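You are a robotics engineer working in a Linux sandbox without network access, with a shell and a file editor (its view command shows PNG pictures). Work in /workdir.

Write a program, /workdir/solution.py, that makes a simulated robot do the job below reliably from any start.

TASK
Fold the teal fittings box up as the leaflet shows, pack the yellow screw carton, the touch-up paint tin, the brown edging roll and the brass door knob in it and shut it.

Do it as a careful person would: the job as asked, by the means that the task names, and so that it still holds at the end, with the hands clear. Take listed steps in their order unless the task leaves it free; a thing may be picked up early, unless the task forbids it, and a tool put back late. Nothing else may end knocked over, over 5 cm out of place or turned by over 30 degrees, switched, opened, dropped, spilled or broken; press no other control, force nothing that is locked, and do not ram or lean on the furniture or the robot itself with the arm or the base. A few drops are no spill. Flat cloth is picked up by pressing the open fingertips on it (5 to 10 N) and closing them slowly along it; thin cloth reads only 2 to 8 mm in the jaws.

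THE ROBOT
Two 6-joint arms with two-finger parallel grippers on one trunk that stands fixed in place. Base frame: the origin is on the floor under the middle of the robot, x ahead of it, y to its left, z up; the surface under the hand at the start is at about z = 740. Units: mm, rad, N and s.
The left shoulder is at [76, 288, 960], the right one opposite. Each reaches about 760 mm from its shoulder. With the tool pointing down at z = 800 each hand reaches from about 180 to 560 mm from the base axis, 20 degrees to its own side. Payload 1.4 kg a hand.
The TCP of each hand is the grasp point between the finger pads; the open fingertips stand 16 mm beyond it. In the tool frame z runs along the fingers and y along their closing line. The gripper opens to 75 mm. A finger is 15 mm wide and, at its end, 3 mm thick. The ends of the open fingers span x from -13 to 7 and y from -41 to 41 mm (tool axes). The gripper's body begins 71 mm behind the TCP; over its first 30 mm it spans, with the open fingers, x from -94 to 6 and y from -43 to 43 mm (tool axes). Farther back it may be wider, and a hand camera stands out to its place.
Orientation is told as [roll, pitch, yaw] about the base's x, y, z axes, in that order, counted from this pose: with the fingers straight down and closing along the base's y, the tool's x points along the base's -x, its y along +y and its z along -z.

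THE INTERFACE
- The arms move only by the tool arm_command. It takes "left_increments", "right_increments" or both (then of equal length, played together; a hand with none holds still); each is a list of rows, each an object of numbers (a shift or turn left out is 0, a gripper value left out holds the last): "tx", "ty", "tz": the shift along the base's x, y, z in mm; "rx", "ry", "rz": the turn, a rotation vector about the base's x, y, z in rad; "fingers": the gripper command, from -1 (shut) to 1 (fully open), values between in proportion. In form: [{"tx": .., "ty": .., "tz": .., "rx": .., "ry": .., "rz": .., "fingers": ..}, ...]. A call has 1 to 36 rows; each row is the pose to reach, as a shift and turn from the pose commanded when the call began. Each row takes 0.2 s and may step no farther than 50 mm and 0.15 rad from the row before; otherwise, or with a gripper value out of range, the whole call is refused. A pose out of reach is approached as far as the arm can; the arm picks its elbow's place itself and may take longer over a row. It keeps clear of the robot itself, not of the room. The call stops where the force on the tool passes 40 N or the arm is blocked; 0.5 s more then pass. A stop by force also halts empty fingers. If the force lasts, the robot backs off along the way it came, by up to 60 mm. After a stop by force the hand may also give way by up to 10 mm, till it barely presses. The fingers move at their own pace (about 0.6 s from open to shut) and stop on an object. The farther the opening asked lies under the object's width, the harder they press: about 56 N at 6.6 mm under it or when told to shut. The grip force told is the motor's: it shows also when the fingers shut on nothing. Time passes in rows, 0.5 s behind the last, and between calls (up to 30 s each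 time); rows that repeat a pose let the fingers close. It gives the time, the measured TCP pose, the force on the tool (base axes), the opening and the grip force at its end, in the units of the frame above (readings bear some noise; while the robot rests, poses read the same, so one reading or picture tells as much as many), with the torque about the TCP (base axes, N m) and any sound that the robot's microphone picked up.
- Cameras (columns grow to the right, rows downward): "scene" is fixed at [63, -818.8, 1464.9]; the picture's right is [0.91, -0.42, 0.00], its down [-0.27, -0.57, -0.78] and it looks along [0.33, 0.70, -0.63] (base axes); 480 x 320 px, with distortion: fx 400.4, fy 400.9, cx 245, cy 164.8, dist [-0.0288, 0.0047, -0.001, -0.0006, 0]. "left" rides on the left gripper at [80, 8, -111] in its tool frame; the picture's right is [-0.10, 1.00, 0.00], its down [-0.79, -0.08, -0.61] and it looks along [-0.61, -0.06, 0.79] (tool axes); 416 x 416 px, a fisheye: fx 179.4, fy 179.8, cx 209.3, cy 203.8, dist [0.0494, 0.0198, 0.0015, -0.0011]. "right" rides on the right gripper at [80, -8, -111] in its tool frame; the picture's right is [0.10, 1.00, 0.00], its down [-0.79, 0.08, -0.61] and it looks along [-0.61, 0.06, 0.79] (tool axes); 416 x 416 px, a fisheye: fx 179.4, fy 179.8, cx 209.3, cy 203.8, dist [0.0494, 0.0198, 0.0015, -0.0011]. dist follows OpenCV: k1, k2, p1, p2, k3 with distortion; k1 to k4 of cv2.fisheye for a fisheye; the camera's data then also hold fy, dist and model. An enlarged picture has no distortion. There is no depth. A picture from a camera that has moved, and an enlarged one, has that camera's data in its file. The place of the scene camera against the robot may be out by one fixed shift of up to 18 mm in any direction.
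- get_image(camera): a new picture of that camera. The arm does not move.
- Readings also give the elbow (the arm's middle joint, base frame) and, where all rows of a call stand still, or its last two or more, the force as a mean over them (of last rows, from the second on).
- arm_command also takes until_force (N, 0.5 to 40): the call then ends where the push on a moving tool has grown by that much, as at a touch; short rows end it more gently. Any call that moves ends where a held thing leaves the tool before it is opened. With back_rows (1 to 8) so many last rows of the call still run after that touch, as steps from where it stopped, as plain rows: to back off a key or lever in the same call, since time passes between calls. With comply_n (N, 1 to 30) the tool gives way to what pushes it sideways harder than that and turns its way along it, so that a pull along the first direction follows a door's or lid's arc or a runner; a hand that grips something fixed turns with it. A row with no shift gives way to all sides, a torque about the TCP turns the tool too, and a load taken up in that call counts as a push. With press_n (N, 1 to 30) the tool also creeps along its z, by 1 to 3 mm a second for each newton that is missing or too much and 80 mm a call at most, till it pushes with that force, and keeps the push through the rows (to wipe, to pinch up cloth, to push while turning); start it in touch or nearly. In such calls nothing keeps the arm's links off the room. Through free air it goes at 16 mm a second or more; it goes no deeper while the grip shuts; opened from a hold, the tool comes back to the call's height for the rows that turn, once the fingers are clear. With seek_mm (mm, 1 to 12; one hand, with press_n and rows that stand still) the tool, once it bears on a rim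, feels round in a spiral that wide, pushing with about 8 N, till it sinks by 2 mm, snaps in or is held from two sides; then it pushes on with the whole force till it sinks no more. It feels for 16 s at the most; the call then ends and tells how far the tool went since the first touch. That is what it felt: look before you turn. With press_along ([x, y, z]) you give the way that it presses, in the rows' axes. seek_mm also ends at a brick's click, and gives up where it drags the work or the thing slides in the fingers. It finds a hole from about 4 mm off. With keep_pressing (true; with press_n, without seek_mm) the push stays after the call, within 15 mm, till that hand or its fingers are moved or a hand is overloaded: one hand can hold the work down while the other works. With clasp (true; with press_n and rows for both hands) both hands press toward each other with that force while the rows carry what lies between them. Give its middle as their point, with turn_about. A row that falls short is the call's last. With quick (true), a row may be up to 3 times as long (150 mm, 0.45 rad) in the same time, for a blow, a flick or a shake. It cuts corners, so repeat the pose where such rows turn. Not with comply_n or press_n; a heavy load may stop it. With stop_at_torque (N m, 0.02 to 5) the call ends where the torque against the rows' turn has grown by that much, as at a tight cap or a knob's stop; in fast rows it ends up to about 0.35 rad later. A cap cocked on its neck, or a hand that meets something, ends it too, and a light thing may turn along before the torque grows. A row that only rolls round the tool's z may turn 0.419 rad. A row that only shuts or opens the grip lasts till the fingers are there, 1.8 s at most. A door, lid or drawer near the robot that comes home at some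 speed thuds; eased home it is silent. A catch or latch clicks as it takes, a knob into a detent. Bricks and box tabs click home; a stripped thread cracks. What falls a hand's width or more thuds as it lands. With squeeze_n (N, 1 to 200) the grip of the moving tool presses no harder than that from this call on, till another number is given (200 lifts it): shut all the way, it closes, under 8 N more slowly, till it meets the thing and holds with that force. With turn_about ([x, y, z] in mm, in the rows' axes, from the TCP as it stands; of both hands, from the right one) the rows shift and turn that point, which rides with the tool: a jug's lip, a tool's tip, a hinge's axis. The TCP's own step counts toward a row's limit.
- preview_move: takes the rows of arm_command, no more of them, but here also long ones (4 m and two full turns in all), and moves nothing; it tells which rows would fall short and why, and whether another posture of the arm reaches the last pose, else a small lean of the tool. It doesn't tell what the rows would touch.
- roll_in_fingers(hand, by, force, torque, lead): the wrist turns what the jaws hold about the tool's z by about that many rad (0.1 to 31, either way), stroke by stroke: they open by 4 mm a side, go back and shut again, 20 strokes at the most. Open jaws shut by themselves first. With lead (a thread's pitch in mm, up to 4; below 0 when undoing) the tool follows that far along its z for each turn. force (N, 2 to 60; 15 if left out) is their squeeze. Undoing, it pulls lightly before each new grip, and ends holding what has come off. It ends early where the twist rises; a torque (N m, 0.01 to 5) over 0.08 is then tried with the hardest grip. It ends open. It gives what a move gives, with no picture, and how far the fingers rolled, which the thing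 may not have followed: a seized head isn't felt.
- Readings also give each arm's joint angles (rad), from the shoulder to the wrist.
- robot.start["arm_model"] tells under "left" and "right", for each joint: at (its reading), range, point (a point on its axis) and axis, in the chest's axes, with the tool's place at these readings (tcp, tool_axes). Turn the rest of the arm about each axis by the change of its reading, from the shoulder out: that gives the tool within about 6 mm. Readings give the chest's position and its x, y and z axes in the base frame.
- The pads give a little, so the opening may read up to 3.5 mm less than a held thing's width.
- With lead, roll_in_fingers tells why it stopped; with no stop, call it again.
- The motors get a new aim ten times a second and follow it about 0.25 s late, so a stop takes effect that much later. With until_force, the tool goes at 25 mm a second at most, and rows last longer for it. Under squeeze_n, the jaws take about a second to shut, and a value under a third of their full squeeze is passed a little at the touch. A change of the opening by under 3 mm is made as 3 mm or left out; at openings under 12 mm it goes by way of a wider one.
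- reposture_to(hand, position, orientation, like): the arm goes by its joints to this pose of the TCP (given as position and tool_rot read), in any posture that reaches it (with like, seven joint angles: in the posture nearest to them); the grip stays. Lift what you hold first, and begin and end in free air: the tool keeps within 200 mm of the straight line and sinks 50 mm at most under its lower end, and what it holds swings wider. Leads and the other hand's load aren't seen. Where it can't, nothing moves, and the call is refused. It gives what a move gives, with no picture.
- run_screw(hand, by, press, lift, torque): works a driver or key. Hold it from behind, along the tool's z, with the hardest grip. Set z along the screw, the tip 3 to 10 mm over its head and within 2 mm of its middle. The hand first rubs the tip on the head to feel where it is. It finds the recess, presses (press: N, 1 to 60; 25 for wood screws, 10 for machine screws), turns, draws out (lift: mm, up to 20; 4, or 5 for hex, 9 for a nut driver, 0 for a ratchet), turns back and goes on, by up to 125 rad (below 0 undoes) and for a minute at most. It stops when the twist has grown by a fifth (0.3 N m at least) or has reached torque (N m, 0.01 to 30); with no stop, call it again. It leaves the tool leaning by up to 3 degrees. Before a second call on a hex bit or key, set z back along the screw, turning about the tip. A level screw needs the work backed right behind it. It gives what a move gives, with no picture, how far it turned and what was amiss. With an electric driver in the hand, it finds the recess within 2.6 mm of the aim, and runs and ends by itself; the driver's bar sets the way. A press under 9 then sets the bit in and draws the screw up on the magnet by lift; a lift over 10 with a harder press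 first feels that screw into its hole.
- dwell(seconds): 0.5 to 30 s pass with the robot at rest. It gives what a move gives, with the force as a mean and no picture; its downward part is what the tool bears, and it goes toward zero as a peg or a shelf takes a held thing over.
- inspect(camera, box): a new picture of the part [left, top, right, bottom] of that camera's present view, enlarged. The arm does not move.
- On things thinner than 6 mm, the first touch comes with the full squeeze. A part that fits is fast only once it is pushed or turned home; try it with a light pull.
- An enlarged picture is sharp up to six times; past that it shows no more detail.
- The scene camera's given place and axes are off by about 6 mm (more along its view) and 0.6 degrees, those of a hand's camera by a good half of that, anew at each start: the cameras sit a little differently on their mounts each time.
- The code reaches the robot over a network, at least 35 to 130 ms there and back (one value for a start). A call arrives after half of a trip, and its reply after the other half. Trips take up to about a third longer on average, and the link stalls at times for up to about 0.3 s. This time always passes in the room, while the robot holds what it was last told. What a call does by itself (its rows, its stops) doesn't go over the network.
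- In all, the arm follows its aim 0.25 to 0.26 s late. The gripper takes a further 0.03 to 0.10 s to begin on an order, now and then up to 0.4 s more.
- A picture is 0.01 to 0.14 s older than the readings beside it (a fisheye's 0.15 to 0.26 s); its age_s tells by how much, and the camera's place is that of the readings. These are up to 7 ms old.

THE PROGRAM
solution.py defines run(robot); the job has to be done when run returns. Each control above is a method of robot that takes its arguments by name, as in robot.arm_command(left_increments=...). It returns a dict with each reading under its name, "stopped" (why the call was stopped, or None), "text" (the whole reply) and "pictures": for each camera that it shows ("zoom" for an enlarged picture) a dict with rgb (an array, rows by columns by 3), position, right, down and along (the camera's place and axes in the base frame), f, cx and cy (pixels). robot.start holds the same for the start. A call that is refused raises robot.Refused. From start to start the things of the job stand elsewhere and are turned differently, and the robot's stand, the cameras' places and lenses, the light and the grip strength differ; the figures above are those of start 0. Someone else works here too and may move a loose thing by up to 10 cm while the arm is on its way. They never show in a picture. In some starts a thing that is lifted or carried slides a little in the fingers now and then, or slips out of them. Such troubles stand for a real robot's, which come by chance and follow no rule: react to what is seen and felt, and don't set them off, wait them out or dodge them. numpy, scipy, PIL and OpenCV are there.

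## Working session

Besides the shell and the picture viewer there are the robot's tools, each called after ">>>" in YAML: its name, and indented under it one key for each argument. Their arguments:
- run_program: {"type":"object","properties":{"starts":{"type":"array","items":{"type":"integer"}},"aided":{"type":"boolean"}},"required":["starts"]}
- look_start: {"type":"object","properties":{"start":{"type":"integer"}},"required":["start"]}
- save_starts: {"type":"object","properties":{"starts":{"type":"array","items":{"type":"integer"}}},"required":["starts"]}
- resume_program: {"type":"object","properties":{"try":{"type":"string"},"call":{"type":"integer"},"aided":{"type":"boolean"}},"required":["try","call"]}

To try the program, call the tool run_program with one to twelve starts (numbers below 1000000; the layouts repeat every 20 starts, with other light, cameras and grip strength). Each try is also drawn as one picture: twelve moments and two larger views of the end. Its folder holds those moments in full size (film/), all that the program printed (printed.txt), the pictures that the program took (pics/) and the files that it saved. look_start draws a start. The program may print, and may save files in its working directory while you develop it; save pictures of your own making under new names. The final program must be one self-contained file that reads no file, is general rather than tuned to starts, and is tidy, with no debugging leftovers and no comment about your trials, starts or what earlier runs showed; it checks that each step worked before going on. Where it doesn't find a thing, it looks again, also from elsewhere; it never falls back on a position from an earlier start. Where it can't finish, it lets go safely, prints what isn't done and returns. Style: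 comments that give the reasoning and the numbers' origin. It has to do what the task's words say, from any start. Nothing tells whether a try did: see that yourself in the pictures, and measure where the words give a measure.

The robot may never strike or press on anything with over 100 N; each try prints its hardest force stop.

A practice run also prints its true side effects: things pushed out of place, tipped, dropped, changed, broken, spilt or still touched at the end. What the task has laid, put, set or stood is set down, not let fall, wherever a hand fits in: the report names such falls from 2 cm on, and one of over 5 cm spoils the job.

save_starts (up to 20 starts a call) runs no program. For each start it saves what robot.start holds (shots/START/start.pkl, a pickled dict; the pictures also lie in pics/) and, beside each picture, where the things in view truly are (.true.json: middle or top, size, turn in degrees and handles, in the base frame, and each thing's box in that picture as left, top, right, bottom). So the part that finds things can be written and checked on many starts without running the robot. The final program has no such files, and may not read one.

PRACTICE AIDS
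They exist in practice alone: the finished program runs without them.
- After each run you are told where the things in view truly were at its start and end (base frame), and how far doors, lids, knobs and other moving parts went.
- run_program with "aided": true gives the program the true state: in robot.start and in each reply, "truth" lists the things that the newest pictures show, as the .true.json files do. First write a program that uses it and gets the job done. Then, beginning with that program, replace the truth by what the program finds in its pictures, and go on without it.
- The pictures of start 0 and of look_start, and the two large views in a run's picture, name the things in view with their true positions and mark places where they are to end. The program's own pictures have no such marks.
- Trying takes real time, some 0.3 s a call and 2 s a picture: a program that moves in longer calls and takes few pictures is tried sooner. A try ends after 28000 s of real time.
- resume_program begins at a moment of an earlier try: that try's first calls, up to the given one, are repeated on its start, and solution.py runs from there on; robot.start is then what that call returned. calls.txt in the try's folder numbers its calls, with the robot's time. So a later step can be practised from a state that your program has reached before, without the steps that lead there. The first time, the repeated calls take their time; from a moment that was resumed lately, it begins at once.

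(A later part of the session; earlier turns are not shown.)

```bash
cd /workdir && cat src/p5_room.py src/p6_worker.py
```

```text
# ---------------------------------------------------------------- the things to pack

def yellowness(view):
    return np.clip(((view.rgb[..., 1] - view.rgb[..., 2]) / (view.rgb.sum(-1) + 30) - 0.08) / 0.08, 0, 1)


def tealness(view):
    return np.clip(-view.warmth / 0.15, 0, 1)


def brownness(view):
    red, green, _ = np.moveaxis(cv2.GaussianBlur(view.rgb, (0, 0), 0.7), -1, 0)
    return np.clip(((red - green) / (red + green + 1) - 0.12) / 0.06, 0, 1)


def lightness(view):
    return np.log(view.rgb[..., 1] + 10)


def drabness(view):
    """Neither teal nor yellow."""
    return (1 - tealness(view)) * (1 - yellowness(view))


def teal_lightness(view):
    """The tin's lid is a paler teal than the card."""
    teal = view.warmth < -0.05
    return np.where(teal, lightness(view), np.median(lightness(view)[teal]))


# A thing shows by a colour: on a face at a height, with half-sizes (one if round) and a hole, and some way
# down its sides.  The least contrast that counts is some 60 % of what a good picture gives.
Mark = namedtuple('Mark', 'colour height half hole skirt least')
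# Its mark from afar, from close by and in the box, the width that is gripped, and its place in the box (u, v).
Thing = namedtuple('Thing', 'far near boxed width slot')
CARTON = Mark(yellowness, 24, (31, 21), 0, 24, 0.55)
TIN = Mark(tealness, 30, (21,), 0, 4, 0.5)
KNOB = Mark(yellowness, 19, (16,), 0, 4, 0.5)
ROLL_FACE = Mark(brownness, 22, (27,), 0, 22, 0.2)
THINGS = {
    'screw carton': Thing(CARTON, CARTON, CARTON, 42, (31, 45)),
    'paint tin': Thing(TIN, TIN, TIN._replace(colour=teal_lightness, least=0.42), 42, (-27, 40)),
    # The roll is nearly the table's colour, but its core is a light ring.
    'edging roll': Thing(ROLL_FACE, Mark(lightness, 22, (15,), 12, 0, 0.2),
                         ROLL_FACE._replace(colour=drabness, least=0.45), 54, (33, -42)),
    'door knob': Thing(KNOB, KNOB, KNOB, 32, (-25, -42)),
}


def mark_pattern(mark, yaw, drift, cell):
    """Weights that give the mean colour on the mark less the mean around it; drift is where its foot appears."""
    around = np.arange(-60, 61, cell)
    inside = np.zeros((len(around),) * 2, np.float32)
    for part in np.linspace(0, mark.skirt / mark.height, 6):
        x, y = around[None] - part * drift[0], around[:, None] - part * drift[1]
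        if len(mark.half) == 1:
            depth = mark.half[0] - np.hypot(x, y)
        else:
            depth = np.minimum(mark.half[0] - abs(x * cosd(yaw) + y * sind(yaw)),
                               mark.half[1] - abs(y * cosd(yaw) - x * sind(yaw)))
        inside = np.maximum(inside, np.clip(depth / cell + 0.5, 0, 1))
    inside *= np.hypot(around[None], around[:, None]) >= mark.hole
    border = 2 * int((4 if mark.hole else 10) / cell) + 1
    rim = cv2.dilate(inside, cv2.getStructuringElement(cv2.MORPH_ELLIPSE, (border, border))) - inside
    return (inside / inside.sum() - rim / rim.sum()).astype(np.float32)


def best_match(seen, mark, xs, ys, yaws, drift=(0, 0), allowed=True):
    yaws = yaws if len(mark.half) > 1 else [0]
    scores = np.array([cv2.filter2D(seen.astype(np.float32), -1, mark_pattern(mark, yaw, drift, xs[1] - xs[0]))
                       for yaw in yaws]) * allowed
    turn, row, column = np.unravel_index(scores.argmax(), scores.shape)
    return np.array([xs[column], ys[row], yaws[turn]], float), scores.max()


def pinpoint(mark, view, near, floor=0):
    """The mark's place within 32 mm of where it is thought to be, and its contrast, from one close picture."""
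    around = np.arange(-90, 91)
    xs, ys = near[0] + around, near[1] + around
    points = ground(xs, ys, floor + mark.height)
    seen = view.sample(mark.colour(view), points)
    drift = (view.eye[:2] - near[:2]) * mark.height / (view.eye[2] - TABLE - floor)
    allowed = np.hypot(around[None], around[:, None]) < 32
    place, _ = best_match(seen, mark, xs, ys, np.arange(0, 180, 12), drift, allowed)
    return best_match(seen, mark, xs, ys, place[2] + np.arange(-8, 9, 2), drift, allowed)


def spot(thing, views, allowed):
    """The thing's place on the whole table, or None; steep, near views count most, and the best has to confirm it."""
    points = ground(MAP_X, MAP_Y, thing.far.height)
    weights = np.array([view.in_sight(points) * (view.eye[2] - TABLE) ** 2 / norm(points - view.eye) ** 4 for view in views])
    seen = np.array([view.sample(thing.far.colour(view), points) for view in views])
    seen = (seen * weights).sum(0) / (weights.sum(0) + 1e-8)
    found = []
    for _ in range(4):
        guess, contrast = best_match(seen, thing.far, MAP_X, MAP_Y, np.arange(0, 180, 15), allowed=allowed)
        around = norm(points[..., :2] - guess[:2]) < 40
        place, close_contrast = pinpoint(thing.near, views[weights[:, around].min(1).argmax()], guess)
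        found.append((contrast / thing.far.least + close_contrast / thing.near.least, place))
        allowed = allowed & ~around
    score, place = max(found, key=lambda candidate: candidate[0])
    return place if score > 2 else None


# ---------------------------------------------------------------- keeping clear

# The hand as balls in the fingertips' frame: x, y, z, radius, and the share of the opening added to y.
HAND = np.array([(x, y * k, z, radius, share * k) for x, y, z, radius, share in (
    (0, 0, -8, 8, 0.5), (-30, 4, -42, 12, 0.5), (-4, 6, -45, 11, 0.5), (-4, 11, -78, 12, 0.5), (-84, 10, -82, 12, 0.5),
    (-91, 43, -124, 12, 0), (-3, 55, -113, 12, 0), (-47, 50, -118, 12, 0)) for k in (1, -1)]
                + [(-47, 0, -150, 38, 0), (-47, 0, -217, 55, 0), (86, 0, -135, 22, 0), (50, 0, -151, 10, 0), (20, 0, -158, 10, 0)])
FINGER_BALLS = 6
# The robot keeps its hands off its mounting block (front, top) and the arms' feet (radius, top), as preview_move tells.
BLOCK, COLUMN, OWN_MARGIN = (160, 860), (56, 1015), 10
THING_RADIUS = 34
AMPLE = 20                                  # mm of clearance past which more is no better


def hand_centres(gap):
    return HAND[:, :3] + np.outer(HAND[:, 4], [0, gap, 0])


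def balls(side, poses, gap):
    """Centres and radii of balls that hold the hand and the forearm, and the joint angles."""
    joints = solve(side, poses)
    pivots = chain(side, joints)[1]
    hand = apply(poses, hand_centres(gap))
    forearm = pivots[..., 3:4, :] + np.linspace(0, 1, 5)[:, None] * (pivots[..., 2:3, :] - pivots[..., 3:4, :])
    return np.concatenate([hand, forearm], -2), np.r_[HAND[:, 3], 60, [38] * 4], joints


def gap_between(centres, radii, others, other_radii):
    """Least distance between two sets of balls, for each of a stack of the first."""
    distances = norm(centres[..., :, None, :] - others[..., None, :, :])
    return (distances - radii[:, None] - other_radii).min((-1, -2))


def off_body(points):
    """Distance from the block and the feet."""
    x, y, z = np.moveaxis(points, -1, 0)
    beside = np.array([x - BLOCK[0], np.hypot(x - 60, abs(y) - FOOT) - COLUMN[0]])
    above = np.array([z - BLOCK[1], z - COLUMN[1]])
    return (np.hypot(np.maximum(beside, 0), np.maximum(above, 0)) + np.minimum(np.maximum(beside, above), 0)).min(0)


def cell_of(points):
    return tuple(np.clip((points[..., k] - axis[0]) / CELL + 0.5, 0, len(axis) - 1).astype(int)
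                 for k, axis in ((1, MAP_Y), (0, MAP_X)))


class Room:
    """What stands on the table, and where the table ends."""

    def __init__(self, arms):
        self.arms = arms
        self.free = np.full((len(MAP_Y), len(MAP_X)), 200.0)    # distance to anything that must stay untouched
        self.bare = self.free                                   # distance to anything that isn't bare table
        self.charted = False
        self.edge = (0, 0)                                      # the near edge, as x = a y + b
        self.things = {}                                        # name: x, y, yaw
        self.barred = []                                        # (side, pose) that the robot would not go to

    def chart(self, views, box):
        """Table is what shows as wood from several sides; what never does, beyond the near edge, stands on it."""
        points = ground(MAP_X, MAP_Y, 0)
        seen = np.array([card_or_wood(view.sample(view.warmth, points)) for view in views])
        sight = np.array([view.in_sight(points) for view in views])
        wood = ((seen < 0) & sight).sum(0) >= np.maximum(0.4 * sight.sum(0), 1)
        blank = np.isfinite(box.depth(np.array([400, 0, 1e5]), points.reshape(-1, 3) - [400, 0, 1e5]))
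        table = cv2.morphologyEx((wood | blank.reshape(wood.shape)).astype(np.uint8), cv2.MORPH_OPEN, np.ones((5, 5)))
        rows = abs(MAP_Y) < 450
        ys, xs = MAP_Y[rows], MAP_X[table[rows].argmax(1)]
        slope = np.median((xs[100:] - xs[:-100]) / (100 * CELL))
        self.edge = slope, np.median(xs - slope * ys)
        self.bare = CELL * distance_transform_edt(cv2.morphologyEx(table, cv2.MORPH_CLOSE, np.ones((3, 3))))
        # Patches narrower than 60 mm are the things to pack, their shadows and the table's joints.
        taken = ((table == 0) & (self.inside_edge(points) > 120)).astype(np.uint8)
        self.free = CELL * distance_transform_edt(cv2.morphologyEx(taken, cv2.MORPH_OPEN, np.ones((15, 15))) == 0)

    def distance(self, points, things=()):
        """From the fixtures, and from these things."""
        return np.min([self.free[cell_of(points)]]
                      + [norm(points[..., :2] - self.things[name][:2]) - THING_RADIUS for name in things], 0)

    def inside_edge(self, points):
        return points[..., 0] - np.polyval(self.edge, points[..., 1])

    def clearance(self, side, poses, gap=40, things=()):
        """The tightest margin at each pose, in mm; a joint's last rad counts as 150 mm."""
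        centres, radii, joints = balls(side, poses, gap)
        z = centres[..., 2]
        # The robot's own limits go by what its joints read, not by where the hand truly is.
        joints = joints - self.arms[side].errors[:6]
        margins = [150 * (np.minimum(joints - JOINT_LOW, JOINT_HIGH - joints) - 0.05),
                   180 * (1 - np.cos(joints[..., 2:3] - 0.24)) - 13,    # a stretched arm is read least well
                   off_body(apply(chain(side, joints)[0], hand_centres(gap))) - HAND[:, 3] - OWN_MARGIN,
                   off_body(centres[..., :len(HAND), :]) - HAND[:, 3],
                   2 * (z - radii - TABLE)[..., FINGER_BALLS:],
                   np.maximum(self.distance(centres), z - TABLE - 280) - radii - 8]
        margins += [np.maximum(norm(centres[..., :2] - self.things[name][:2]) - THING_RADIUS, z - TABLE - 30) - radii
                    for name in things]
        margins += [norm(centres - balls(side, pose, gap)[0]).max(-1, keepdims=True) / 2 - 16
                    for barred_side, pose in self.barred if barred_side == side]
        return np.concatenate(margins, -1).min(-1)


# ---------------------------------------------------------------- choosing a way

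# One way to make a move: the hand, its key poses in the frame of the box or a thing, its opening, its
# clearance from the card, a handicap in mm of clearance, and what the move needs to know to go this way.
Option = namedtuple('Option', 'side poses gap free cost choice')
BOTH = (LEFT, RIGHT)
ON_TABLE = table_pose(0, 0, 0)


def options(sides, poses, gap, card, cost, choice):
    """The same poses for each of these hands; the fingers may touch the card, the rest of the hand not."""
    poses = np.array(poses)
    free = gap_between(apply(poses, hand_centres(gap)[FINGER_BALLS:]), HAND[FINGER_BALLS:, 3], card, 0).min()
    return [Option(side, poses, gap, min(AMPLE, 2 * free + 8), cost, choice) for side in sides]


def card_points(angles, without=()):
    """The card in the box's own frame."""
    return Shape((0, 0, 0), angles).points(without) - [0, 0, TABLE]


def mirrored(side, x, y, z, heading, tilt, roll):
    """A pose given for the left hand, for either hand."""
    return shift(x, y * side, z) @ pointing(heading * side, tilt, roll * side)


def backed(pose, distance):
    return pose @ shift(0, 0, -distance)


def raised(pose, height):
    return shift(0, 0, height) @ pose


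# ---------------------------------------------------------------- getting about and looking

# Out of the other arm's way, with the camera turned to the box.
REST = (310, 430, 860, 15, 0, -42)
# First the table from high up, then the blank from low down, in poses as varied as those of the work.
HIGH_VIEWS = [(340, 230, 930, -20, 0, 0), (440, 150, 900, -70, 0, 0), (490, 260, 900, 0, 30, 0),
              (420, 260, 900, 85, 0, 0), (400, 420, 900, 10, 0, 0)]
LOW_VIEWS = [(420, 110, 820, 0, 20, -40), (490, 60, 830, -25, 35, 0), (430, 60, 820, 0, 25, 35),
             (380, 40, 820, -30, 0, 0), (420, 80, 820, 55, -15, 0), (340, 120, 820, -110, 0, 0)]
WIDE_REACHES = (50, 30, 18, 10, 5, 3)       # for the pictures of an arm whose errors aren't known yet


class Worker:
    """Moves about and looks, whatever the job."""

    def __init__(self, robot):
        self.motion = Motion(robot)
        self.arms = self.motion.arms
        self.eyes = Eyes(self.arms)
        self.room = Room(self.arms)
        self.gains = {camera: white_balance(picture) for camera, picture in robot.start['pictures'].items()}
        self.scene = View(robot.start['pictures']['scene'], self.gains['scene'])
        self.loose = NONE_LOOSE             # the creases that were worked on since the last look

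    @property
    def box(self):
        return self.eyes.box

    def other(self, arm):
        return self.arms[-arm.side]

    def way(self, pose, gap=None, push=NO_PUSH):
        """A way-point given in the box's frame."""
        return Way(self.box.pose @ pose, gap, self.box.pose[:3, :3] @ push)

    def ways(self, poses):
        return [self.way(pose) for pose in poses]

    def move(self, arm, ways, **pace):
        self.motion.move({arm: ways}, **pace)

    def rate(self, option, places, things=()):
        """The option's tightest margin, less its handicap, with its frame at each of these places."""
        poses = table_pose(*np.transpose(places))[:, None] @ option.poses
        return np.minimum(self.room.clearance(option.side, poses, option.gap, things).min(1), option.free) - option.cost

    def choose(self, choices, place=None, beside=None, things=None):
        """The best option here, and its rating; beside is the pose or poses that the other hand has meanwhile."""
        place = self.box.place if place is None else place
        ratings = []
        for option in choices:
            rating = self.rate(option, [place], self.room.things if things is None else things)[0]
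            if beside is not None:
                centres, radii, _ = balls(-option.side, np.reshape(beside, (-1, 4, 4)), 10)
                apart = gap_between(*balls(option.side, table_pose(*place) @ option.poses, option.gap)[:2],
                                    centres.reshape(-1, 3), np.tile(radii, len(centres)))
                rating = min(rating, apart.min() - option.cost)
            ratings.append(rating)
        return choices[np.argmax(ratings)], max(ratings)

    def card(self):
        """Points on the card, wherever its loose creases may be."""
        fixed, _, shapes = self.eyes.guesses(self.loose, 12)
        return np.vstack([self.box.points()[::2]] + [shape.points(fixed)[::5] for shape in shapes])

    def route(self, arm, goal):
        """Up, across by the joints and down again, as low as the box, the room and the other arm allow."""
        start, other = arm.aim(), self.other(arm)
        others = balls(other.side, other.aim(), other.width)[:2]
        card, home = self.card(), np.array([330, 330 * arm.side])
        best = -np.inf, None
        for back, height in itertools.product((0, 50, 120), (815, 850, 890, 940, 1000)):
            ends = [make_pose(pose[:3, :3], [*(pose[:2, 3] + back * unit(home - pose[:2, 3])), max(pose[2, 3], height)])
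                    for pose in (start, goal)]
            first, last = solve(arm.side, np.array(ends))
            across = chain(arm.side, np.linspace(first, last, int(abs(last - first).max() / 0.15) + 2))[0]
            poses = np.array([blend(start, ends[0], 0.6), *across, blend(goal, ends[1], 0.6)])
            centres, radii, _ = balls(arm.side, poses, max(arm.gap, 40))
            # Near its two ends a path may be as close to the card as they are.
            leeway = np.maximum(0, 45 - np.minimum(*[norm(poses[:, :3, 3] - end[:3, 3]) for end in (start, goal)]))
            score = min(AMPLE, self.room.clearance(arm.side, poses, arm.gap, self.room.things).min(),
                        gap_between(centres, radii, *others).min() - 15,
                        (gap_between(centres, radii, card, 0) + leeway).min()) - height / 60 - back / 30
            if score > best[0]:
                best = score, across
        across = best[1]
        rows = np.cumsum([0] + [rows_between(*pair, 41, 7.3) for pair in zip(across, across[1:])])
        stations = np.interp(sweep(0, rows[-1], 1), rows, np.arange(len(rows)))
        return [blend(across[int(at)], across[int(np.ceil(at))], at % 1) for at in stations] + [goal]

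    def travel(self, arm, goal, gap=None):
        arm.bias = np.zeros(6)
        up, *onward = self.route(arm, goal)
        self.move(arm, [Way(up)] + [Way(pose, gap) for pose in onward], step=43, turn=7.7, hold=1,
                  squeeze=None if gap is None else 200)
        if not arm.in_step:
            self.motion.get_in_step(arm)

    def rest(self, arm):
        pose = mirrored(arm.side, *REST)
        if norm(arm.aim()[:3, 3] - pose[:3, 3]) > 20:
            self.travel(arm, pose, 75)

    def picture(self, arm):
        return View(self.motion.call('get_image', camera=arm.name)['pictures'][arm.name], self.gains[arm.name], arm)

    def scene_picture(self):
        """The scene camera's view of the box, enlarged."""
        self.scene.correct(self.eyes.state)
        pixels = self.scene.project(self.box.points())
        low, high = np.clip([pixels.min(0) - 25, pixels.max(0) + 25], 0, self.scene.rgb.shape[1::-1]).astype(int)
        reply = self.motion.call('inspect', camera='scene', box=[*low.tolist(), *high.tolist()])
        return View(reply['pictures']['zoom'], self.gains['scene'])

    def tour(self, arm, poses):
        """Pictures from those of these poses that are clear of the room."""
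        for numbers in poses:
            pose = mirrored(arm.side, *numbers)
            if self.room.clearance(arm.side, pose, 75) > 0:
                self.travel(arm, pose, 75)
                yield self.picture(arm)
        self.rest(arm)

    def survey(self):
        """Find the blank, learn the errors of the arms and cameras from it, and map the table."""
        for arm in self.arms.values():
            self.motion.get_in_step(arm)
        self.rest(self.arms[RIGHT])
        high = [view for arm in self.arms.values() for view in self.tour(arm, HIGH_VIEWS)]
        self.eyes.aim(high)
        self.eyes.expect_place(self.eyes.search(high, np.arange(-180, 180, 6)), 35)
        for view in high:
            self.eyes.admit([view])
            self.eyes.fit([view], WIDE_REACHES)
        self.eyes.admit(high)
        self.room.chart(high, self.box)
        for arm in self.arms.values():
            views = [view for view in high if view.side == arm.side]
            for view in self.tour(arm, LOW_VIEWS):
                views.append(view)
                self.eyes.admit([view])
                self.eyes.fit([view])
            self.eyes.fit_mount(views)
        scene = [self.scene_picture()]
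        self.eyes.admit(scene + high)
        self.eyes.fit(scene, WIDE_REACHES)
        self.look()
        self.room.charted = True
        return high

    def look(self, slack=8):
        """See where the box and its loose creases are, from where the hands stand."""
        views = [self.picture(arm) for arm in self.arms.values()] + [self.scene_picture()]
        if not self.eyes.track(views, slack, self.loose):
            raise Trouble('the box does not look as expected')
        self.loose = NONE_LOOSE

    def glance(self, arm):
        """A picture from where the hand is corrects the moves that follow; in doubt the other cameras are asked too."""
        views = [self.picture(arm)]
        if not (self.eyes.track(views, 3) or self.eyes.track(views + [self.picture(self.other(arm)), self.scene_picture()], 3)):
            raise Trouble('the box has moved')

    def hover(self, arm, pose, gap):
        self.travel(arm, self.box.pose @ pose, gap)
        self.glance(arm)

    def view_pose(self, arm, target):
        """A clear pose with the camera 25 cm from a point, looking at it aslant."""
        heading = np.degrees(np.arctan2(target[1] - FOOT * arm.side, target[0] - 60))
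        card, choices = self.card() - [0, 0, TABLE], []
        for turn, tilt, distance in itertools.product((0, -30, 30), (25, 40, 10), (130, 180, 230)):
            pose = shift(*target - [0, 0, TABLE]) @ pointing(heading + turn, tilt) @ shift(-80, 0, -distance)
            choices += options([arm.side], [pose, backed(pose, -70)], 75, card, len(choices) / 4, pose)
        return ON_TABLE @ self.choose(choices, (0, 0, 0), self.other(arm).aim())[0].choice

    def find_box(self):
        """Look from both sides, and search the whole table if the box is not about where it was."""
        views = [self.scene_picture()]
        for arm in self.arms.values():
            views.append(self.picture(arm))
            self.travel(arm, self.view_pose(arm, apply(self.box.pose, [50, 0, 20])), 75)
            views.append(self.picture(arm))
            self.rest(arm)
        for _ in range(4):
            if self.eyes.track(views, 10, self.loose):
                self.loose = NONE_LOOSE
                return
            self.eyes.expect_place(self.eyes.search(views, np.arange(-60, 61, 5), self.loose), 10)
        raise Trouble('the box is not to be found')
```

```bash
cd /workdir && cat src/p7_moves.py
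```

```text
# ---------------------------------------------------------------- the moves, in the box's frame

# A crease keeps about 0.64 (fold - 12) degrees of a fold that is held for 10 s, so square takes a fold of 146.
OVERFOLD, HOLD_SECONDS, SQUARE = 146, 10, 86
WING_SECONDS = 25                           # a wing under 83 degrees would land on the side; the longer hold adds 3
DONE_FROM = 79                              # the next panels push a crease the rest of the way
FLIPS = (1, -1)


def across_crease(flip, tilt):
    """Fingers down and closing across a crease; flip says which way along it they face."""
    return pointing(90 - 90 * flip, tilt)


def face_grip(part, angles, angle, radius, flip, tilt, along=0):
    """The fingers on both faces of a panel folded by an angle, coming from its free edge, leaning by tilt."""
    return (crease_frame(part, angles) @ rot(0, angle) @ shift(along, radius, 0) @ rot(0, -90)
            @ across_crease(flip, tilt))


# A flat panel can't be gripped.  One finger presses on its neighbour, the other stands on the table
# beyond its edge; squeezing and rolling about the first lifts that edge.
LYING_BELOW = 3.5


def prise_pose(part, flip, tilt, roll, gap):
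    inner_finger = shift(0, PANELS[part].length - 68, CARD / 2 + 4 * sind(tilt))
    return PANELS[part].hinge @ inner_finger @ rot(0, roll) @ shift(0, gap / 2, 0) @ across_crease(flip, tilt)


def prise_options(part, angles):
    card, choices = card_points(angles), []
    for flip, tilt in itertools.product(FLIPS, (0, 4, 8, 15, 22)):
        poses = [prise_pose(part, flip, tilt, roll, 75) for roll in (0, 26)]
        # Leaning more than 8 degrees, the finger is apt to slip off an edge that lies on the table.
        cost = abs(tilt - 5) / (2 if angles[part] < LYING_BELOW else 4)
        choices += options(BOTH, poses + [raised(poses[0], 50)], 75, card, cost, (flip, tilt))
    return choices


# Lower than 50 degrees the hand would lie on the table, so a low panel is taken at that slope, by a
# finger slid under its edge as deep as the table allows, and is then folded only far enough for a deep grip.
LOWEST_GRIP, PRISE_BELOW, SHALLOW_BELOW, GRIP_GAP = 50, 13, 35, 26


def fold_plan(part, angle, flip, tilt, along):
    """The grip's radius, the poses of the way in, and the angles to grip at, fold to and let go at."""
    length, slope = PANELS[part].length, max(angle, LOWEST_GRIP)
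    # A finger that scrapes the table jams, so part of the room under the edge is left free.
    depth = min(22, (0.7 * length * sind(angle) - 2) / sind(slope) - 5 * sind(tilt))
    shallow = angle < SHALLOW_BELOW
    edge = shift(along, length * cosd(angle), length * sind(angle))
    entry = edge @ rot(0, slope) @ shift(0, -depth, shallow * (GRIP_GAP / 2 - 3)) @ rot(0, -90) @ across_crease(flip, tilt)
    if shallow:
        offsets = [(0, 14, 30), (0, 14, 0), (0, 0, 0)]
    else:
        offsets = np.outer([depth + 25, depth + 8, 0], [0, cosd(slope), sind(slope)])
    way_in = PANELS[part].hinge @ shift(*np.transpose(offsets)) @ entry
    return length - depth, way_in, (slope, 95, 55) if shallow else (slope, OVERFOLD, 88)


def fold_options(part, angles):
    card, choices = card_points(angles, moved_by([part])), []
    for flip, tilt, along in itertools.product(FLIPS, (0, 15, 25, 32, 38, 44), (0, -16, 16)):
        radius, way_in, (start, top, _) = fold_plan(part, angles[part], flip, tilt, along)
        poses = [way_in[0], *face_grip(part, FLAT, sweep(start, top, 25), radius, flip, tilt, along)]
        # A shallow grip holds less card the more it leans.
        cost = tilt / 6 + max(tilt - 38, 0) if angles[part] < SHALLOW_BELOW else tilt / 25
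        choices += options(BOTH, poses, GRIP_GAP, card, cost + abs(along) / 8, (flip, tilt, along))
    return choices


def panel_options(part, angles):
    return (prise_options if angles[part] < PRISE_BELOW else fold_options)(part, angles)


def handle(part, angles, flip, tilt):
    """A raised side is the box's handle.  It stays as the grip leaves it, and has to lean out for the wing to pass."""
    angle = 87 if angles[part] > 70 else max(angles[part], LOWEST_GRIP)
    off_the_lid = -40 * PANELS[part].hinge[0, 0] * (angles['back wall'] > 60)
    return face_grip(part, FLAT, angle, 25.5, flip, tilt, off_the_lid)


def handle_options(parts, angles, sides=BOTH):
    choices = []
    for part, flip, tilt in itertools.product(parts, FLIPS, (-15, 0, 15, 30)):
        grip = handle(part, angles, flip, tilt)
        choices += options(sides, [grip, backed(grip, 45)], 40, card_points(angles, moved_by([part])),
                           abs(tilt - 10) / 8, (part, grip))
    return choices


def ear_grip(part, angles, angle, flip, tilt):
    """An ear is gripped from above, 38 mm out, so that the hand turns about an upright axis."""
    return face_grip(part, angles, angle, 38, flip, tilt)


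def ear_options(part, angles, side):
    card, choices = card_points(angles, [part]), []
    upward = np.sign(crease_frame(part, angles)[2, 0])
    # Where the wrist can't turn all the way, the grip starts ahead by a lead and pulls the ear into line.
    for flip, lean, lead in itertools.product(FLIPS, (-20, -10, 0, 10, 20), (0, 15, 30)):
        tilt, start = lean - 90 * flip * upward, max(angles[part], lead)
        poses = ear_grip(part, angles, np.linspace(start, OVERFOLD, 4), flip, tilt)
        choices += options([side], [backed(poses[0], 45), *poses], 30, card, (abs(lean) + lead) / 10, (flip, tilt, start))
    return choices


# The front wall, its top and the inner wall curl up together.  The tray is tipped to lift their free edge for a grip.
TIPPED = shift(76.5, 0, 1) @ rot(1, 9) @ shift(-76.5, 0, 0)


# Their angles when gripped, when held in the fold and when let go.
CURL_START, CURL_TOP, CURL_END = np.array([(17, 11, 23), (60, 11, 25), (31, 2, 10)])
CURL_GAP = 40


def front_angles(numbers):
    return dict(zip(FRONT, np.transpose(numbers)))


def curl_grip(numbers, flip, tilt):
    angles = front_angles(numbers)
    return face_grip('inner wall', angles, angles['inner wall'], 26, flip, tilt, along=-20)


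def curl_entry(angles, flip, tilt):
    """From afar, with the fingers on either side of the lifted edge, and with the lower finger touching it."""
    edge = apply(TIPPED @ panel_frame('inner wall', angles), [-178.7, -20, CARD / 2])
    pose = make_pose(curl_grip(CURL_START, flip, tilt)[:3, :3], edge)
    slope = CURL_START.sum()
    inward, upward = np.array([cosd(slope), 0, -sind(slope)]), np.array([sind(slope), 0, cosd(slope)])
    return [shift(*depth * inward + rise * upward) @ pose for depth, rise in ((-25, 4), (22, 4), (22, CURL_GAP / 2 - 2))]


def curl_options(angles):
    card, choices = card_points(angles, FRONT), []
    for flip, tilt in itertools.product(FLIPS, (0, 10, 20, 30)):
        poses = [*curl_entry(angles, flip, tilt), *curl_grip([CURL_START, CURL_TOP], flip, tilt),
                 backed(curl_grip(CURL_END, flip, tilt), 30)]
        choices += options([RIGHT], poses, CURL_GAP, card, tilt / 5, (flip, tilt))
    return choices


# How the three creases share a growing turn when the inner wall is pushed from outside.
ROLL = np.array([(60, 12, 21), (86, 19, 30), (90, 26, 43), (90, 30, 55)])
ROLLING_V, ROLLING_TILT = -66, 20
OVERLAP = 14                                # the finger does not slide on card, so it keeps the leverage that it starts with
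PINCH_HEIGHT = 24
BASE_PRESS = shift(35, 25, CARD) @ pointing(-30, 8, -24)
WALL_PRESS = shift(-70.5, 68, 54) @ pointing(-10, -2, -14)     # the tips' long side lies across the wall


def rolling_way(numbers):
    """One finger pushes the inner wall up and over, first by its edge, then by its face; the other comes to lie outside."""
    wall, total = panel_frame('inner wall', front_angles(numbers)), sum(numbers)
    edge, to_crease, inward = apply(wall, [-178.7, ROLLING_V, CARD / 2]), wall[:3, 0], wall[:3, 2]
    hand = pointing(90, ROLLING_TILT, -np.interp(total, [60, 170], [20, 0]))
    along_fingers, toward_lid = hand[:3, 2], -hand[:3, 1]
    finger = edge + (OVERLAP * along_fingers - 4 * toward_lid if total < 80 else OVERLAP * to_crease - 3.5 * inward)
    gap = min(np.interp(total, [150, 175], [0, 50]), max(finger[0] + 76.5 + 13, 0))
    return shift(*finger - toward_lid * gap / 2) @ hand, gap, inward * np.interp(total, [16, 130, 170], [0.8, 2.5, 5])


def rolling_ways(angles):
    if angles['wall top'] + angles['inner wall'] > 85:
        return [hooking_way(angle) for angle in sweep(angles['front wall'], 90, 8)]
    start = np.minimum([angles[part] for part in FRONT], ROLL[-2])
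    stations = np.vstack([start, np.maximum(ROLL, start)])
    return [rolling_way(numbers) for a, b in zip(stations, stations[1:])
            for numbers in np.linspace(a, b, int((b - a).sum() / 8) + 1, endpoint=False)] + [rolling_way(ROLL[-1])]


def hooking_way(angle):
    """Once the inner wall is bent right over, the outer finger swings the front wall up by its top corner."""
    hand = pointing(90, ROLLING_TILT, -np.interp(angle, [65, 90], [30, 8]))
    corner = apply(panel_frame('front wall', {'front wall': angle}), [-124.6, ROLLING_V, 0])
    return shift(*corner + 10 * hand[:3, 2] - 20 * hand[:3, 1]) @ hand, 40, 3.5 * np.array([sind(angle), 0, cosd(angle)])


def straddle(height, gap):
    """The fingers on either side of both walls; the outer one stays off the front wall till they close."""
    outer = np.interp(gap, [24, 37, 47], [-1.5, -8, -12])
    return shift(-76.5 + outer + gap / 2, ROLLING_V, height) @ pointing(90, ROLLING_TILT)


def straddling_gap(height):
    """Any wider, the inner wall would swing back up; any narrower, the fingers would stick on the walls."""
    return np.interp(height, [24, 44], [37, 47])


def back_angles(total):
    return {'back wall': np.minimum(total, 90), 'lid': np.maximum(total - 90, 0)}


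BACK_LIFT = 75


def back_grip(angles, total, flip, tilt):
    """The left wing is the handle for the lid and the back wall."""
    return face_grip('left wing', {**angles, **back_angles(total)}, angles['left wing'], 20, flip, tilt)


def back_options(angles):
    card, choices = card_points(angles, moved_by(BACK)), []
    for flip, tilt in itertools.product(FLIPS, (-30, -20, -10, 0, 10, 20, 30)):
        poses = back_grip(angles, np.linspace(0, BACK_LIFT, 4), flip, tilt)
        choices += options([LEFT], [backed(poses[0], 45), *poses], 30, card, abs(tilt) / 10, (flip, tilt))
    return choices


GRIP_HEIGHT = 9                             # of the fingertips over a thing's underside
PACKING_TILT = 20
Grip = namedtuple('Grip', 'pose width')


def pick_options(thing, card, packing):
    """In the thing's own frame.  For packing there is one lean, and the carton is taken across its width."""
    walls = card[card[:, 2] > GRIP_HEIGHT]
    if len(thing.near.half) == 1:
        ways = [(heading, thing.width) for heading in range(0, 360, 20)]
    else:
        ways = [(heading, 2 * thing.near.half[heading % 180 == 0]) for heading in range(0, 360, 180 if packing else 90)]
    choices = []
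    for (heading, width), tilt in itertools.product(ways, [PACKING_TILT] if packing else (20, 10, 30, 0, 38, -12, -24)):
        pose = shift(0, 0, GRIP_HEIGHT) @ pointing(heading, tilt)
        gap = min(width + 24, 75)
        cramped = 8 - norm(apply(pose, hand_centres(gap)[:FINGER_BALLS])[:, None] - walls).min(initial=8)
        choices += options(BOTH, [pose, raised(pose, 65)], gap, card,
                           abs(tilt - 15) / 5 + (width - thing.width) / 2 + 5 * cramped, Grip(pose, width))
    return choices


def slot_options(thing, angles, side):
    """The left pair is gripped along the box and the right pair across it: there the fingers have room."""
    card, choices = card_points(angles), []
    for heading in (-90, 90) if thing.slot[1] > 0 else (0, 180):
        grip = shift(*thing.slot, CARD + 0.5 + GRIP_HEIGHT) @ pointing(heading, PACKING_TILT)
        choices += options([side], [grip, raised(grip, 62)], thing.width + 9, card, 0, grip)
    return choices


PUSH_V, FLAP_V = 40, -50
BENT_FROM = 28                              # a lid with more set than this gives way sooner than the back wall
TUCKED_FROM = 168                           # the turn of the lid at which the flap's edge is below the wall's top


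def lid_push(total, start):
    """Shut fingers push the lid up by its far edge and then down by its face; the back wall takes most of the turn first.

    A lid that has been bent before is pushed next to its crease, till the wall stands."""
    turned = total - sum(map(start.get, BACK))
    wall = min(88 + 2 * np.clip((total - 140) / 15, 0, 1), start['back wall'] + 0.85 * turned)
    lid = panel_frame('lid', {'back wall': wall, 'lid': total - wall})
    if start['lid'] > BENT_FROM:
        hand = pointing(-90, 15, -np.clip(130 - total, 8, 45))
        wall_stands = min(total - turned + (88 - start['back wall']) / 0.85, 144)
        place = np.interp(total, [wall_stands, 150], [145, 215])
    else:
        hand = pointing(-90, np.interp(total, [15, 95], [38, 15]), -np.interp(total, [15, 95, 170], [35, 5, 8]))
        if total <= 90:
            return shift(*apply(lid, [269, PUSH_V, 0]) + 20 * hand[:3, 2] + 4.5 * hand[:3, 1]) @ hand
        place = np.interp(total, [90, 150], [248, 215])
    return shift(*apply(lid, [place, PUSH_V, 0]) + 3 * sind(total) * hand[:3, 1]) @ hand


LID_PRESS = lid_push(180, FLAT)


def flap_push(u, z):
    return shift(u, FLAP_V, z) @ pointing(90, 0, -35)


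# Bending the lid takes more force than the table's friction holds.
BACKSTOP = shift(0, 40, 0) @ flap_push(-81, 35)


def one_option(side, poses, gap=0):
    return [Option(side, np.array(poses), gap, AMPLE, 0, None)]


# Where the box (x, y, yaw) leaves the arms most room on a clear table, for each part of the work.
SIDES_PLACE, FRONT_PLACE, LID_PLACE, CLOSING_PLACE = (380, 0, 0), (430, 30, 38), (290, -120, 45), (385, -10, 45)
EARS_PLACE = {LEFT: (415, 0, 13), RIGHT: (415, 0, -13)}
PLACE_STEPS = np.array(list(itertools.product(np.arange(-30, 91, 15), np.arange(-90, 121, 30), np.arange(-30, 31, 7.5))))


def locking_needs():
    rolling = [rolling_way(numbers)[0] for numbers in (CURL_END, *ROLL[1::2])] + [straddle(PINCH_HEIGHT, 10)]
    return [one_option(RIGHT, rolling, 30), one_option(LEFT, [BASE_PRESS, WALL_PRESS, raised(WALL_PRESS, 40)])]


def shutting_needs(angles):
    start = angles['back wall'] + angles['lid']
    return [one_option(LEFT, [lid_push(total, angles) for total in np.linspace(start, 180, 6)]),
            one_option(RIGHT, [BACKSTOP, flap_push(-95, 76), flap_push(-60, 62)])]
```

```bash
cd /workdir && sed -n 1,330p src/p8_job.py
```

```text
# ---------------------------------------------------------------- the job

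COMFORT = 4                                 # mm of margin with which a move is made without more ado
SKEWED_CARD = 6.5                           # the most that the fingers read with one card between them
DOUBLE_WALL = 9                             # what they read with two walls and an ear between them
THING_SQUEEZE, PINCH_SQUEEZE = 25, 18
EMPTY_BELOW = 10                            # the fingers' reading with no thing between them
INSIDE = (62, 85)                           # how far from the box's middle (u, v) a thing's middle can lie in it


def pressing(newtons):
    return 0, 0, -newtons


class Job(Worker):
    def __init__(self, robot):
        super().__init__(robot)
        self.holds = {}                     # side: the part of the box that this hand holds
        self.carried = None                 # the arm, the thing's name and the grip on it
        self.in_vain = []                   # the hands and choices tried since a panel last rose
        self.packed = []
        self.locked = self.wing_caught = False

    # ------------------------------------------------------------ trying, and trying again

    def until(self, what, done, step, tries):
        """Repeat a step, which goes by what was last seen, until it has worked."""
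        upset = False
        for _ in range(tries):
            try:
                if upset:
                    self.recover()
                    upset = False
                if done():
                    return
                step()
            except Trouble as trouble:
                print(f'{what}: {trouble}')
                self.room.barred += trouble.barred
                upset = True
        if upset or not done():
            raise GiveUp(what)

    def release_all(self):
        """Stop pushing, put back what is carried, open the fingers and draw the hands out."""
        if self.carried:
            arm, name, grip = self.carried
            self.motion.call('dwell', seconds=1)        # if it has slipped out, the fingers need that long to meet
            if arm.width > EMPTY_BELOW:
                pose = table_pose(*self.room.things[name]) @ grip
                self.travel(arm, raised(pose, 65))
                self.put(pose, 75)
            else:
                del self.room.things[name]
            self.carried = None
        self.holds.clear()
        for arm in self.arms.values():
            tip, gap = arm.tip(), min(arm.width + 20, 75)
            if tip[2, 3] < TABLE + 100 or arm.width < 70:
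                far = max(35, TABLE + WALL_TOP + 15 - tip[2, 3])
                away = max(backed(tip, far), raised(tip, far), key=lambda pose: min(self.room.clearance(arm.side, pose, gap), 0))
                self.move(arm, [Way(tip), Way(raised(tip, 3), gap), Way(raised(tip, 3)), Way(away)], step=12, squeeze=200)
        for arm in self.arms.values():
            self.rest(arm)

    def recover(self):
        self.release_all()
        self.find_box()

    def best(self, choices, beside=None):
        """The arm and the choice of the best option; a hand that isn't needed makes way."""
        option, rating = self.choose(choices, beside=beside)
        if rating < -15:
            raise Trouble('there is no room for the hand')
        if beside is None:
            self.rest(self.arms[-option.side])
        return self.arms[option.side], option.choice

    # ------------------------------------------------------------ holding and moving the box

    def grip_card(self, arm, pose):
        self.move(arm, self.way(pose, 0), step=5, hold=4)
        if not EMPTY_JAWS < arm.width < SKEWED_CARD:
            raise Trouble(f'the {arm.name} fingers read {arm.width:.1f} mm, not a card')

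    def let_go(self, arm):
        self.holds.pop(arm.side, None)
        pose = arm.aim()
        self.move(arm, [Way(pose, 24), Way(pose), Way(backed(pose, 30)), Way(backed(pose, 60), 75)], step=16)

    def travel(self, arm, goal, gap=None):
        if arm.side in self.holds:
            self.let_go(arm)
        super().travel(arm, goal, gap)

    def take_hold(self, choices):
        arm, (part, grip) = self.best(choices)
        self.hover(arm, backed(grip, 38), 40)
        self.move(arm, self.way(grip), step=13)
        self.grip_card(arm, grip)
        self.holds[arm.side] = part

    def hold_side(self, side):
        """Have a hand keep the box still by the side next to it."""
        if self.holds.get(side) != SIDE_NEXT_TO[side]:
            self.take_hold(handle_options([SIDE_NEXT_TO[side]], self.box.angles, [side]))
        return self.arms[side]

    def comfort(self, needs, places):
        """At each place, how well the worst served need is served by its best option."""
        worst = np.full(len(places), float(AMPLE))
        for need in needs:
            best = np.full(len(places), -200.0)
            for option in sorted(need, key=lambda option: option.cost - option.free):
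                # Only where it might do better than the options before it, and it would matter.
                open_ = best < np.minimum(worst, option.free - option.cost) - 1
                if open_.any():
                    best[open_] = np.maximum(best[open_], self.rate(option, np.array(places)[open_], self.room.things))
            worst = np.minimum(worst, best)
        return worst

    def bring(self, nominal, needs, ahead=(), holder=None):
        """Unless the needs are met where the box is, carry it to where they are, and if possible those ahead too.

        A holder is the side of the hand that will have to hold the box there; if it can, it also carries it."""
        if holder:
            needs = needs + [handle_options([SIDE_NEXT_TO[holder]], self.box.angles, [holder])]
        raised_sides = [part for part in SIDES if self.box.angles[part] > SHALLOW_BELOW]
        for _ in range(3):
            start = self.box.place
            comfort = self.comfort(needs, [start])[0]
            if comfort >= COMFORT or not raised_sides:
                return
            places, card = nominal + PLACE_STEPS, card_points(self.box.angles)[::3]
            stations = [start[None], (start + places) / 2, places]
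            handles = handle_options(raised_sides, self.box.angles)
            carrying = np.array([np.min(np.broadcast_arrays(*[self.rate(option, at, self.room.things) for at in stations]), 0)
                                 for option in handles])
            now, midway, there = (self.room.distance(apply(table_pose(*at.T), card), self.room.things).min(1) - 10
                                  for at in stations)
            walls = apply(table_pose(*places.T), card[card[:, 2] >= min(40, card[:, 2].max())])
            # The base's middle stays 5 cm inside the table's edge; the lid's weight lies farther in.
            # The walls only just pass under the robot's block.
            margins = np.min([self.comfort(needs, places), carrying.max(0) + 5, there, midway - min(now[0] - 12, 0),
                              self.room.inside_edge(places) - 45, (walls[..., 0].min(1) - BLOCK[0] + 10) / 2], 0)
            later = np.clip(self.comfort(ahead, places), -8, 12) if ahead else 0
            best = np.argmax(2 * np.minimum(margins, 10) + later - norm(PLACE_STEPS * [1, 1, 3]) / 20)
            if margins[best] < comfort + 2:
                return
            wanted = [option.side == holder and option.choice[0] == SIDE_NEXT_TO[holder] for option in handles]
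            option = handles[np.argmax(carrying[:, best] + 12 * np.array(wanted))]
            self.take_hold([option])
            path = np.linspace(self.box.place, places[best], 8)
            # Without a slight push the arm's errors would lift the box off the table.
            self.move(self.arms[option.side], [Way(pose, None, pressing(2)) for pose in table_pose(*path.T) @ option.choice[1]],
                      step=16, turn=4, hold=1)
            self.eyes.expect_place(places[best], 8)
            self.look()

    # ------------------------------------------------------------ folding

    def working_on(self, part, result):
        """From here on the crease may be anywhere; the next look decides."""
        self.loose = Loose([part], np.arange(-3, 106, 3))
        self.eyes.expect(part, result, 5)

    def prise(self, part, arm, flip, tilt):
        def pose(roll, gap=75):
            return prise_pose(part, flip, tilt, roll, gap)

        level = -2.3                        # the outer finger stands a card's thickness lower
        # An edge that lies on the table slips off past 17 degrees; once the finger gets under it, it stays.
        rolls, squeeze, result = ((17,), 13, 6) if self.box.angles[part] < LYING_BELOW else ((12, 26), 11, 17)
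        self.hover(arm, raised(pose(level), 45), 75)
        self.move(arm, self.way(raised(pose(level), 12)))
        self.motion.settle(arm)
        self.working_on(part, result)
        self.move(arm, [self.way(pose(level)), self.way(pose(level), None, pressing(13))], step=6)
        self.move(arm, self.way(pose(level, 68), 0, pressing(19)), hold=5, squeeze=squeeze)
        # The more the hand rolls, the more its squeeze unloads the inner finger, which must not slide.
        for roll in rolls:
            self.move(arm, self.way(pose(roll, arm.width - 1), None, pressing(23)), turn=3.5)
        eased = raised(arm.tip(), 6)
        self.move(arm, [Way(eased, 75), Way(eased), self.way(raised(pose(0), 60))], squeeze=200)

    def fold(self, part, arm, *choice):
        self.hover(arm, fold_plan(part, self.box.angles[part], *choice)[1][0], GRIP_GAP)
        radius, way_in, (start, top, end) = fold_plan(part, self.box.angles[part], *choice)

        def grip(angle):
            return face_grip(part, FLAT, angle, radius, *choice)

        self.move(arm, self.way(way_in[1]))
        self.motion.settle(arm)
        self.working_on(part, 0.64 * (top - 12))
        self.move(arm, self.way(way_in[2]), step=7)
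        self.crease(arm, grip, start, top, end, (top == OVERFOLD) * (WING_SECONDS if 'wing' in part else HOLD_SECONDS))

    def crease(self, arm, grip, start, top, end, seconds):
        """Grip, fold, hold, and go back to about where the crease will stay before letting go."""
        self.grip_card(arm, grip(start))
        self.move(arm, self.ways(grip(sweep(start, top, 6))), step=15)
        if seconds:
            self.motion.call('dwell', seconds=seconds)
        self.move(arm, self.ways(grip(sweep(top, end, 6))), step=15)
        self.let_go(arm)

    def work_ahead(self, parts):
        """The needs of the steps that are left for these parts."""
        return [panel_options(part, {**self.box.angles, part: angle}) for part in parts for angle in (0, 17, 46)
                if angle > self.box.angles[part] - 10]

    def raise_panel(self, part, nominal, group):
        """One more step toward upright, for a side, a wing or the flap.  A way that got nowhere loses favour."""
        def choices():
            return [option._replace(cost=option.cost + 5 * self.in_vain.count((option.side, option.choice)))
                    for option in panel_options(part, self.box.angles)]

        self.bring(nominal, [choices()], self.work_ahead(group))
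        before, (arm, choice) = self.box.angles[part], self.best(choices())
        self.in_vain.append((arm.side, choice))
        (self.prise if before < PRISE_BELOW else self.fold)(part, arm, *choice)
        self.look()
        if self.box.angles[part] > before + 3:
            self.in_vain.clear()

    def fold_ear(self, part, side):
        self.bring(EARS_PLACE[side], [ear_options(ear, self.box.angles, side) for ear in EARS[side]
                                      if not self.is_folded(ear)], holder=-side)
        holder = self.hold_side(-side)
        arm, (flip, tilt, start) = self.best(ear_options(part, self.box.angles, side), holder.aim())

        def grip(angle):
            return ear_grip(part, self.box.angles, angle, flip, tilt)

        def entry():
            return make_pose(grip(start)[:3, :3], grip(self.box.angles[part])[:3, 3])

        self.hover(arm, backed(entry(), 38), 44)
        self.move(arm, self.way(entry()), step=12)
        self.working_on(part, SQUARE)
        self.crease(arm, grip, start, OVERFOLD, 88, HOLD_SECONDS)
        self.look(4)

    def is_folded(self, part):
        return self.box.angles[part] >= DONE_FROM

    def total(self, parts):
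        return sum(self.box.angles[part] for part in parts)

    def working_on_front(self, result):
        self.loose = Loose(FRONT, [(wall, top, inner) for wall in range(0, 91, 10)
                                   for top, inner in ((0, 0), (8, 12), (12, 28), (18, 45), (25, 65), (45, 72))])
        for part, angle in front_angles(result).items():
            self.eyes.expect(part, angle, 5)

    def curl_front(self):
        """Give the front's three creases enough of a set for a finger to get under the inner wall."""
        self.bring(FRONT_PLACE, [curl_options(self.box.angles)] + locking_needs(), holder=LEFT)
        holder = self.hold_side(LEFT)
        level = holder.aim()
        arm, choice = self.best(curl_options(self.box.angles), level)
        self.hover(arm, curl_entry(self.box.angles, *choice)[0], CURL_GAP)
        _, between, touching = curl_entry(self.box.angles, *choice)
        self.working_on_front(CURL_END)
        self.move(holder, Way(self.box.pose @ TIPPED @ np.linalg.inv(self.box.pose) @ level), step=8, turn=2.5, hold=1)
        self.move(arm, self.ways([between, touching]), step=10)
        self.motion.move({arm: self.way(curl_grip(CURL_START, *choice), 12), holder: Way(level)}, step=4, turn=2)
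        self.crease(arm, lambda numbers: curl_grip(numbers, *choice), CURL_START, CURL_TOP, CURL_END, HOLD_SECONDS)
        self.look()

    def press(self, arm, pose, newtons):
        self.hover(arm, raised(pose, 25), 0)
        self.move(arm, self.way(raised(pose, 8)), step=10)
        self.motion.settle(arm)
        self.move(arm, [self.way(pose), self.way(pose, None, pressing(newtons))], step=8, hold=1)

    def lift_off(self, arm):
        tip = arm.tip()
        self.move(arm, [Way(tip), Way(raised(tip, 70))], step=20)

    def roll_front(self, arm):
        """Roll the inner wall over and pinch it to the front wall."""
        rolling = rolling_ways(self.box.angles)
        first, gap, _ = rolling[0]
        beside = shift(-7 if gap else -18, 0, 3) @ first
        self.hover(arm, backed(beside, 40), gap)
        self.move(arm, self.way(beside), step=15)
        self.working_on_front((50, 12, 45))
        self.move(arm, [self.way(*way) for way in rolling], step=10)
        # The arm is soft, so the opening goes by the height that the fingers have truly got down to.
        for newtons in np.arange(3, 26, 2):
            height = min(arm.tip()[2, 3] - TABLE, 56)
            if height < PINCH_HEIGHT + 4:
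                break
            gap = straddling_gap(height - 6)
            self.move(arm, self.way(straddle(height - 6, gap), gap, pressing(newtons)), step=6)
        self.move(arm, [self.way(straddle(height, gap), gap, (3, 0, -5)) for gap in (30, 24, 19, 15)])
        self.move(arm, self.way(straddle(height, 10), 0), hold=4, squeeze=PINCH_SQUEEZE)
        # If the tabs meet the base too soon, the inner wall has to rise, which it can only while the pads are off it.
        for _ in range(4):
            if arm.width < DOUBLE_WALL + 2:
                break
            self.move(arm, self.way(straddle(height, arm.width), arm.width + 5), hold=1)
            self.move(arm, self.way(straddle(height + 2, 10), 0), hold=6, squeeze=2 * PINCH_SQUEEZE)
        if not DOUBLE_WALL - 2 < arm.width < DOUBLE_WALL + 9:
            raise Trouble(f'the fingers read {arm.width:.1f} mm, not the double wall')
        self.working_on_front((90, 55, 122))
        for part in SIDES + [ears[0] for ears in EARS.values()]:
            self.eyes.expect(part, 89, 2)

    def lock_front(self):
        """While one hand pinches the double wall, the other pushes its top down till the tabs click into their slots."""
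        left, right = self.arms[LEFT], self.arms[RIGHT]
        self.bring(FRONT_PLACE, locking_needs())
        self.rest(right)
        self.press(left, BASE_PRESS, 12)
        self.roll_front(right)
        clicks, pinch = self.motion.clicks, right.aim()
        self.lift_off(left)
        self.press(left, WALL_PRESS, 24)
        thickness = min(right.width, DOUBLE_WALL)
        # The pinch's friction holds the wall up, so it drops as the fingers open.  Should the tabs swing
        # past their slots, the fingers close again, but with so much play that they only guide the wall.
        self.move(right, Way(pinch, 15), hold=2)
        for play in (0.8, 0.2, 1.3, -0.4):
            if self.motion.clicks > clicks:
                break
            for newtons, gap in ((8, thickness + play), (24, 15)):
                self.move(left, self.way(WALL_PRESS, None, pressing(newtons)), hold=2)
```

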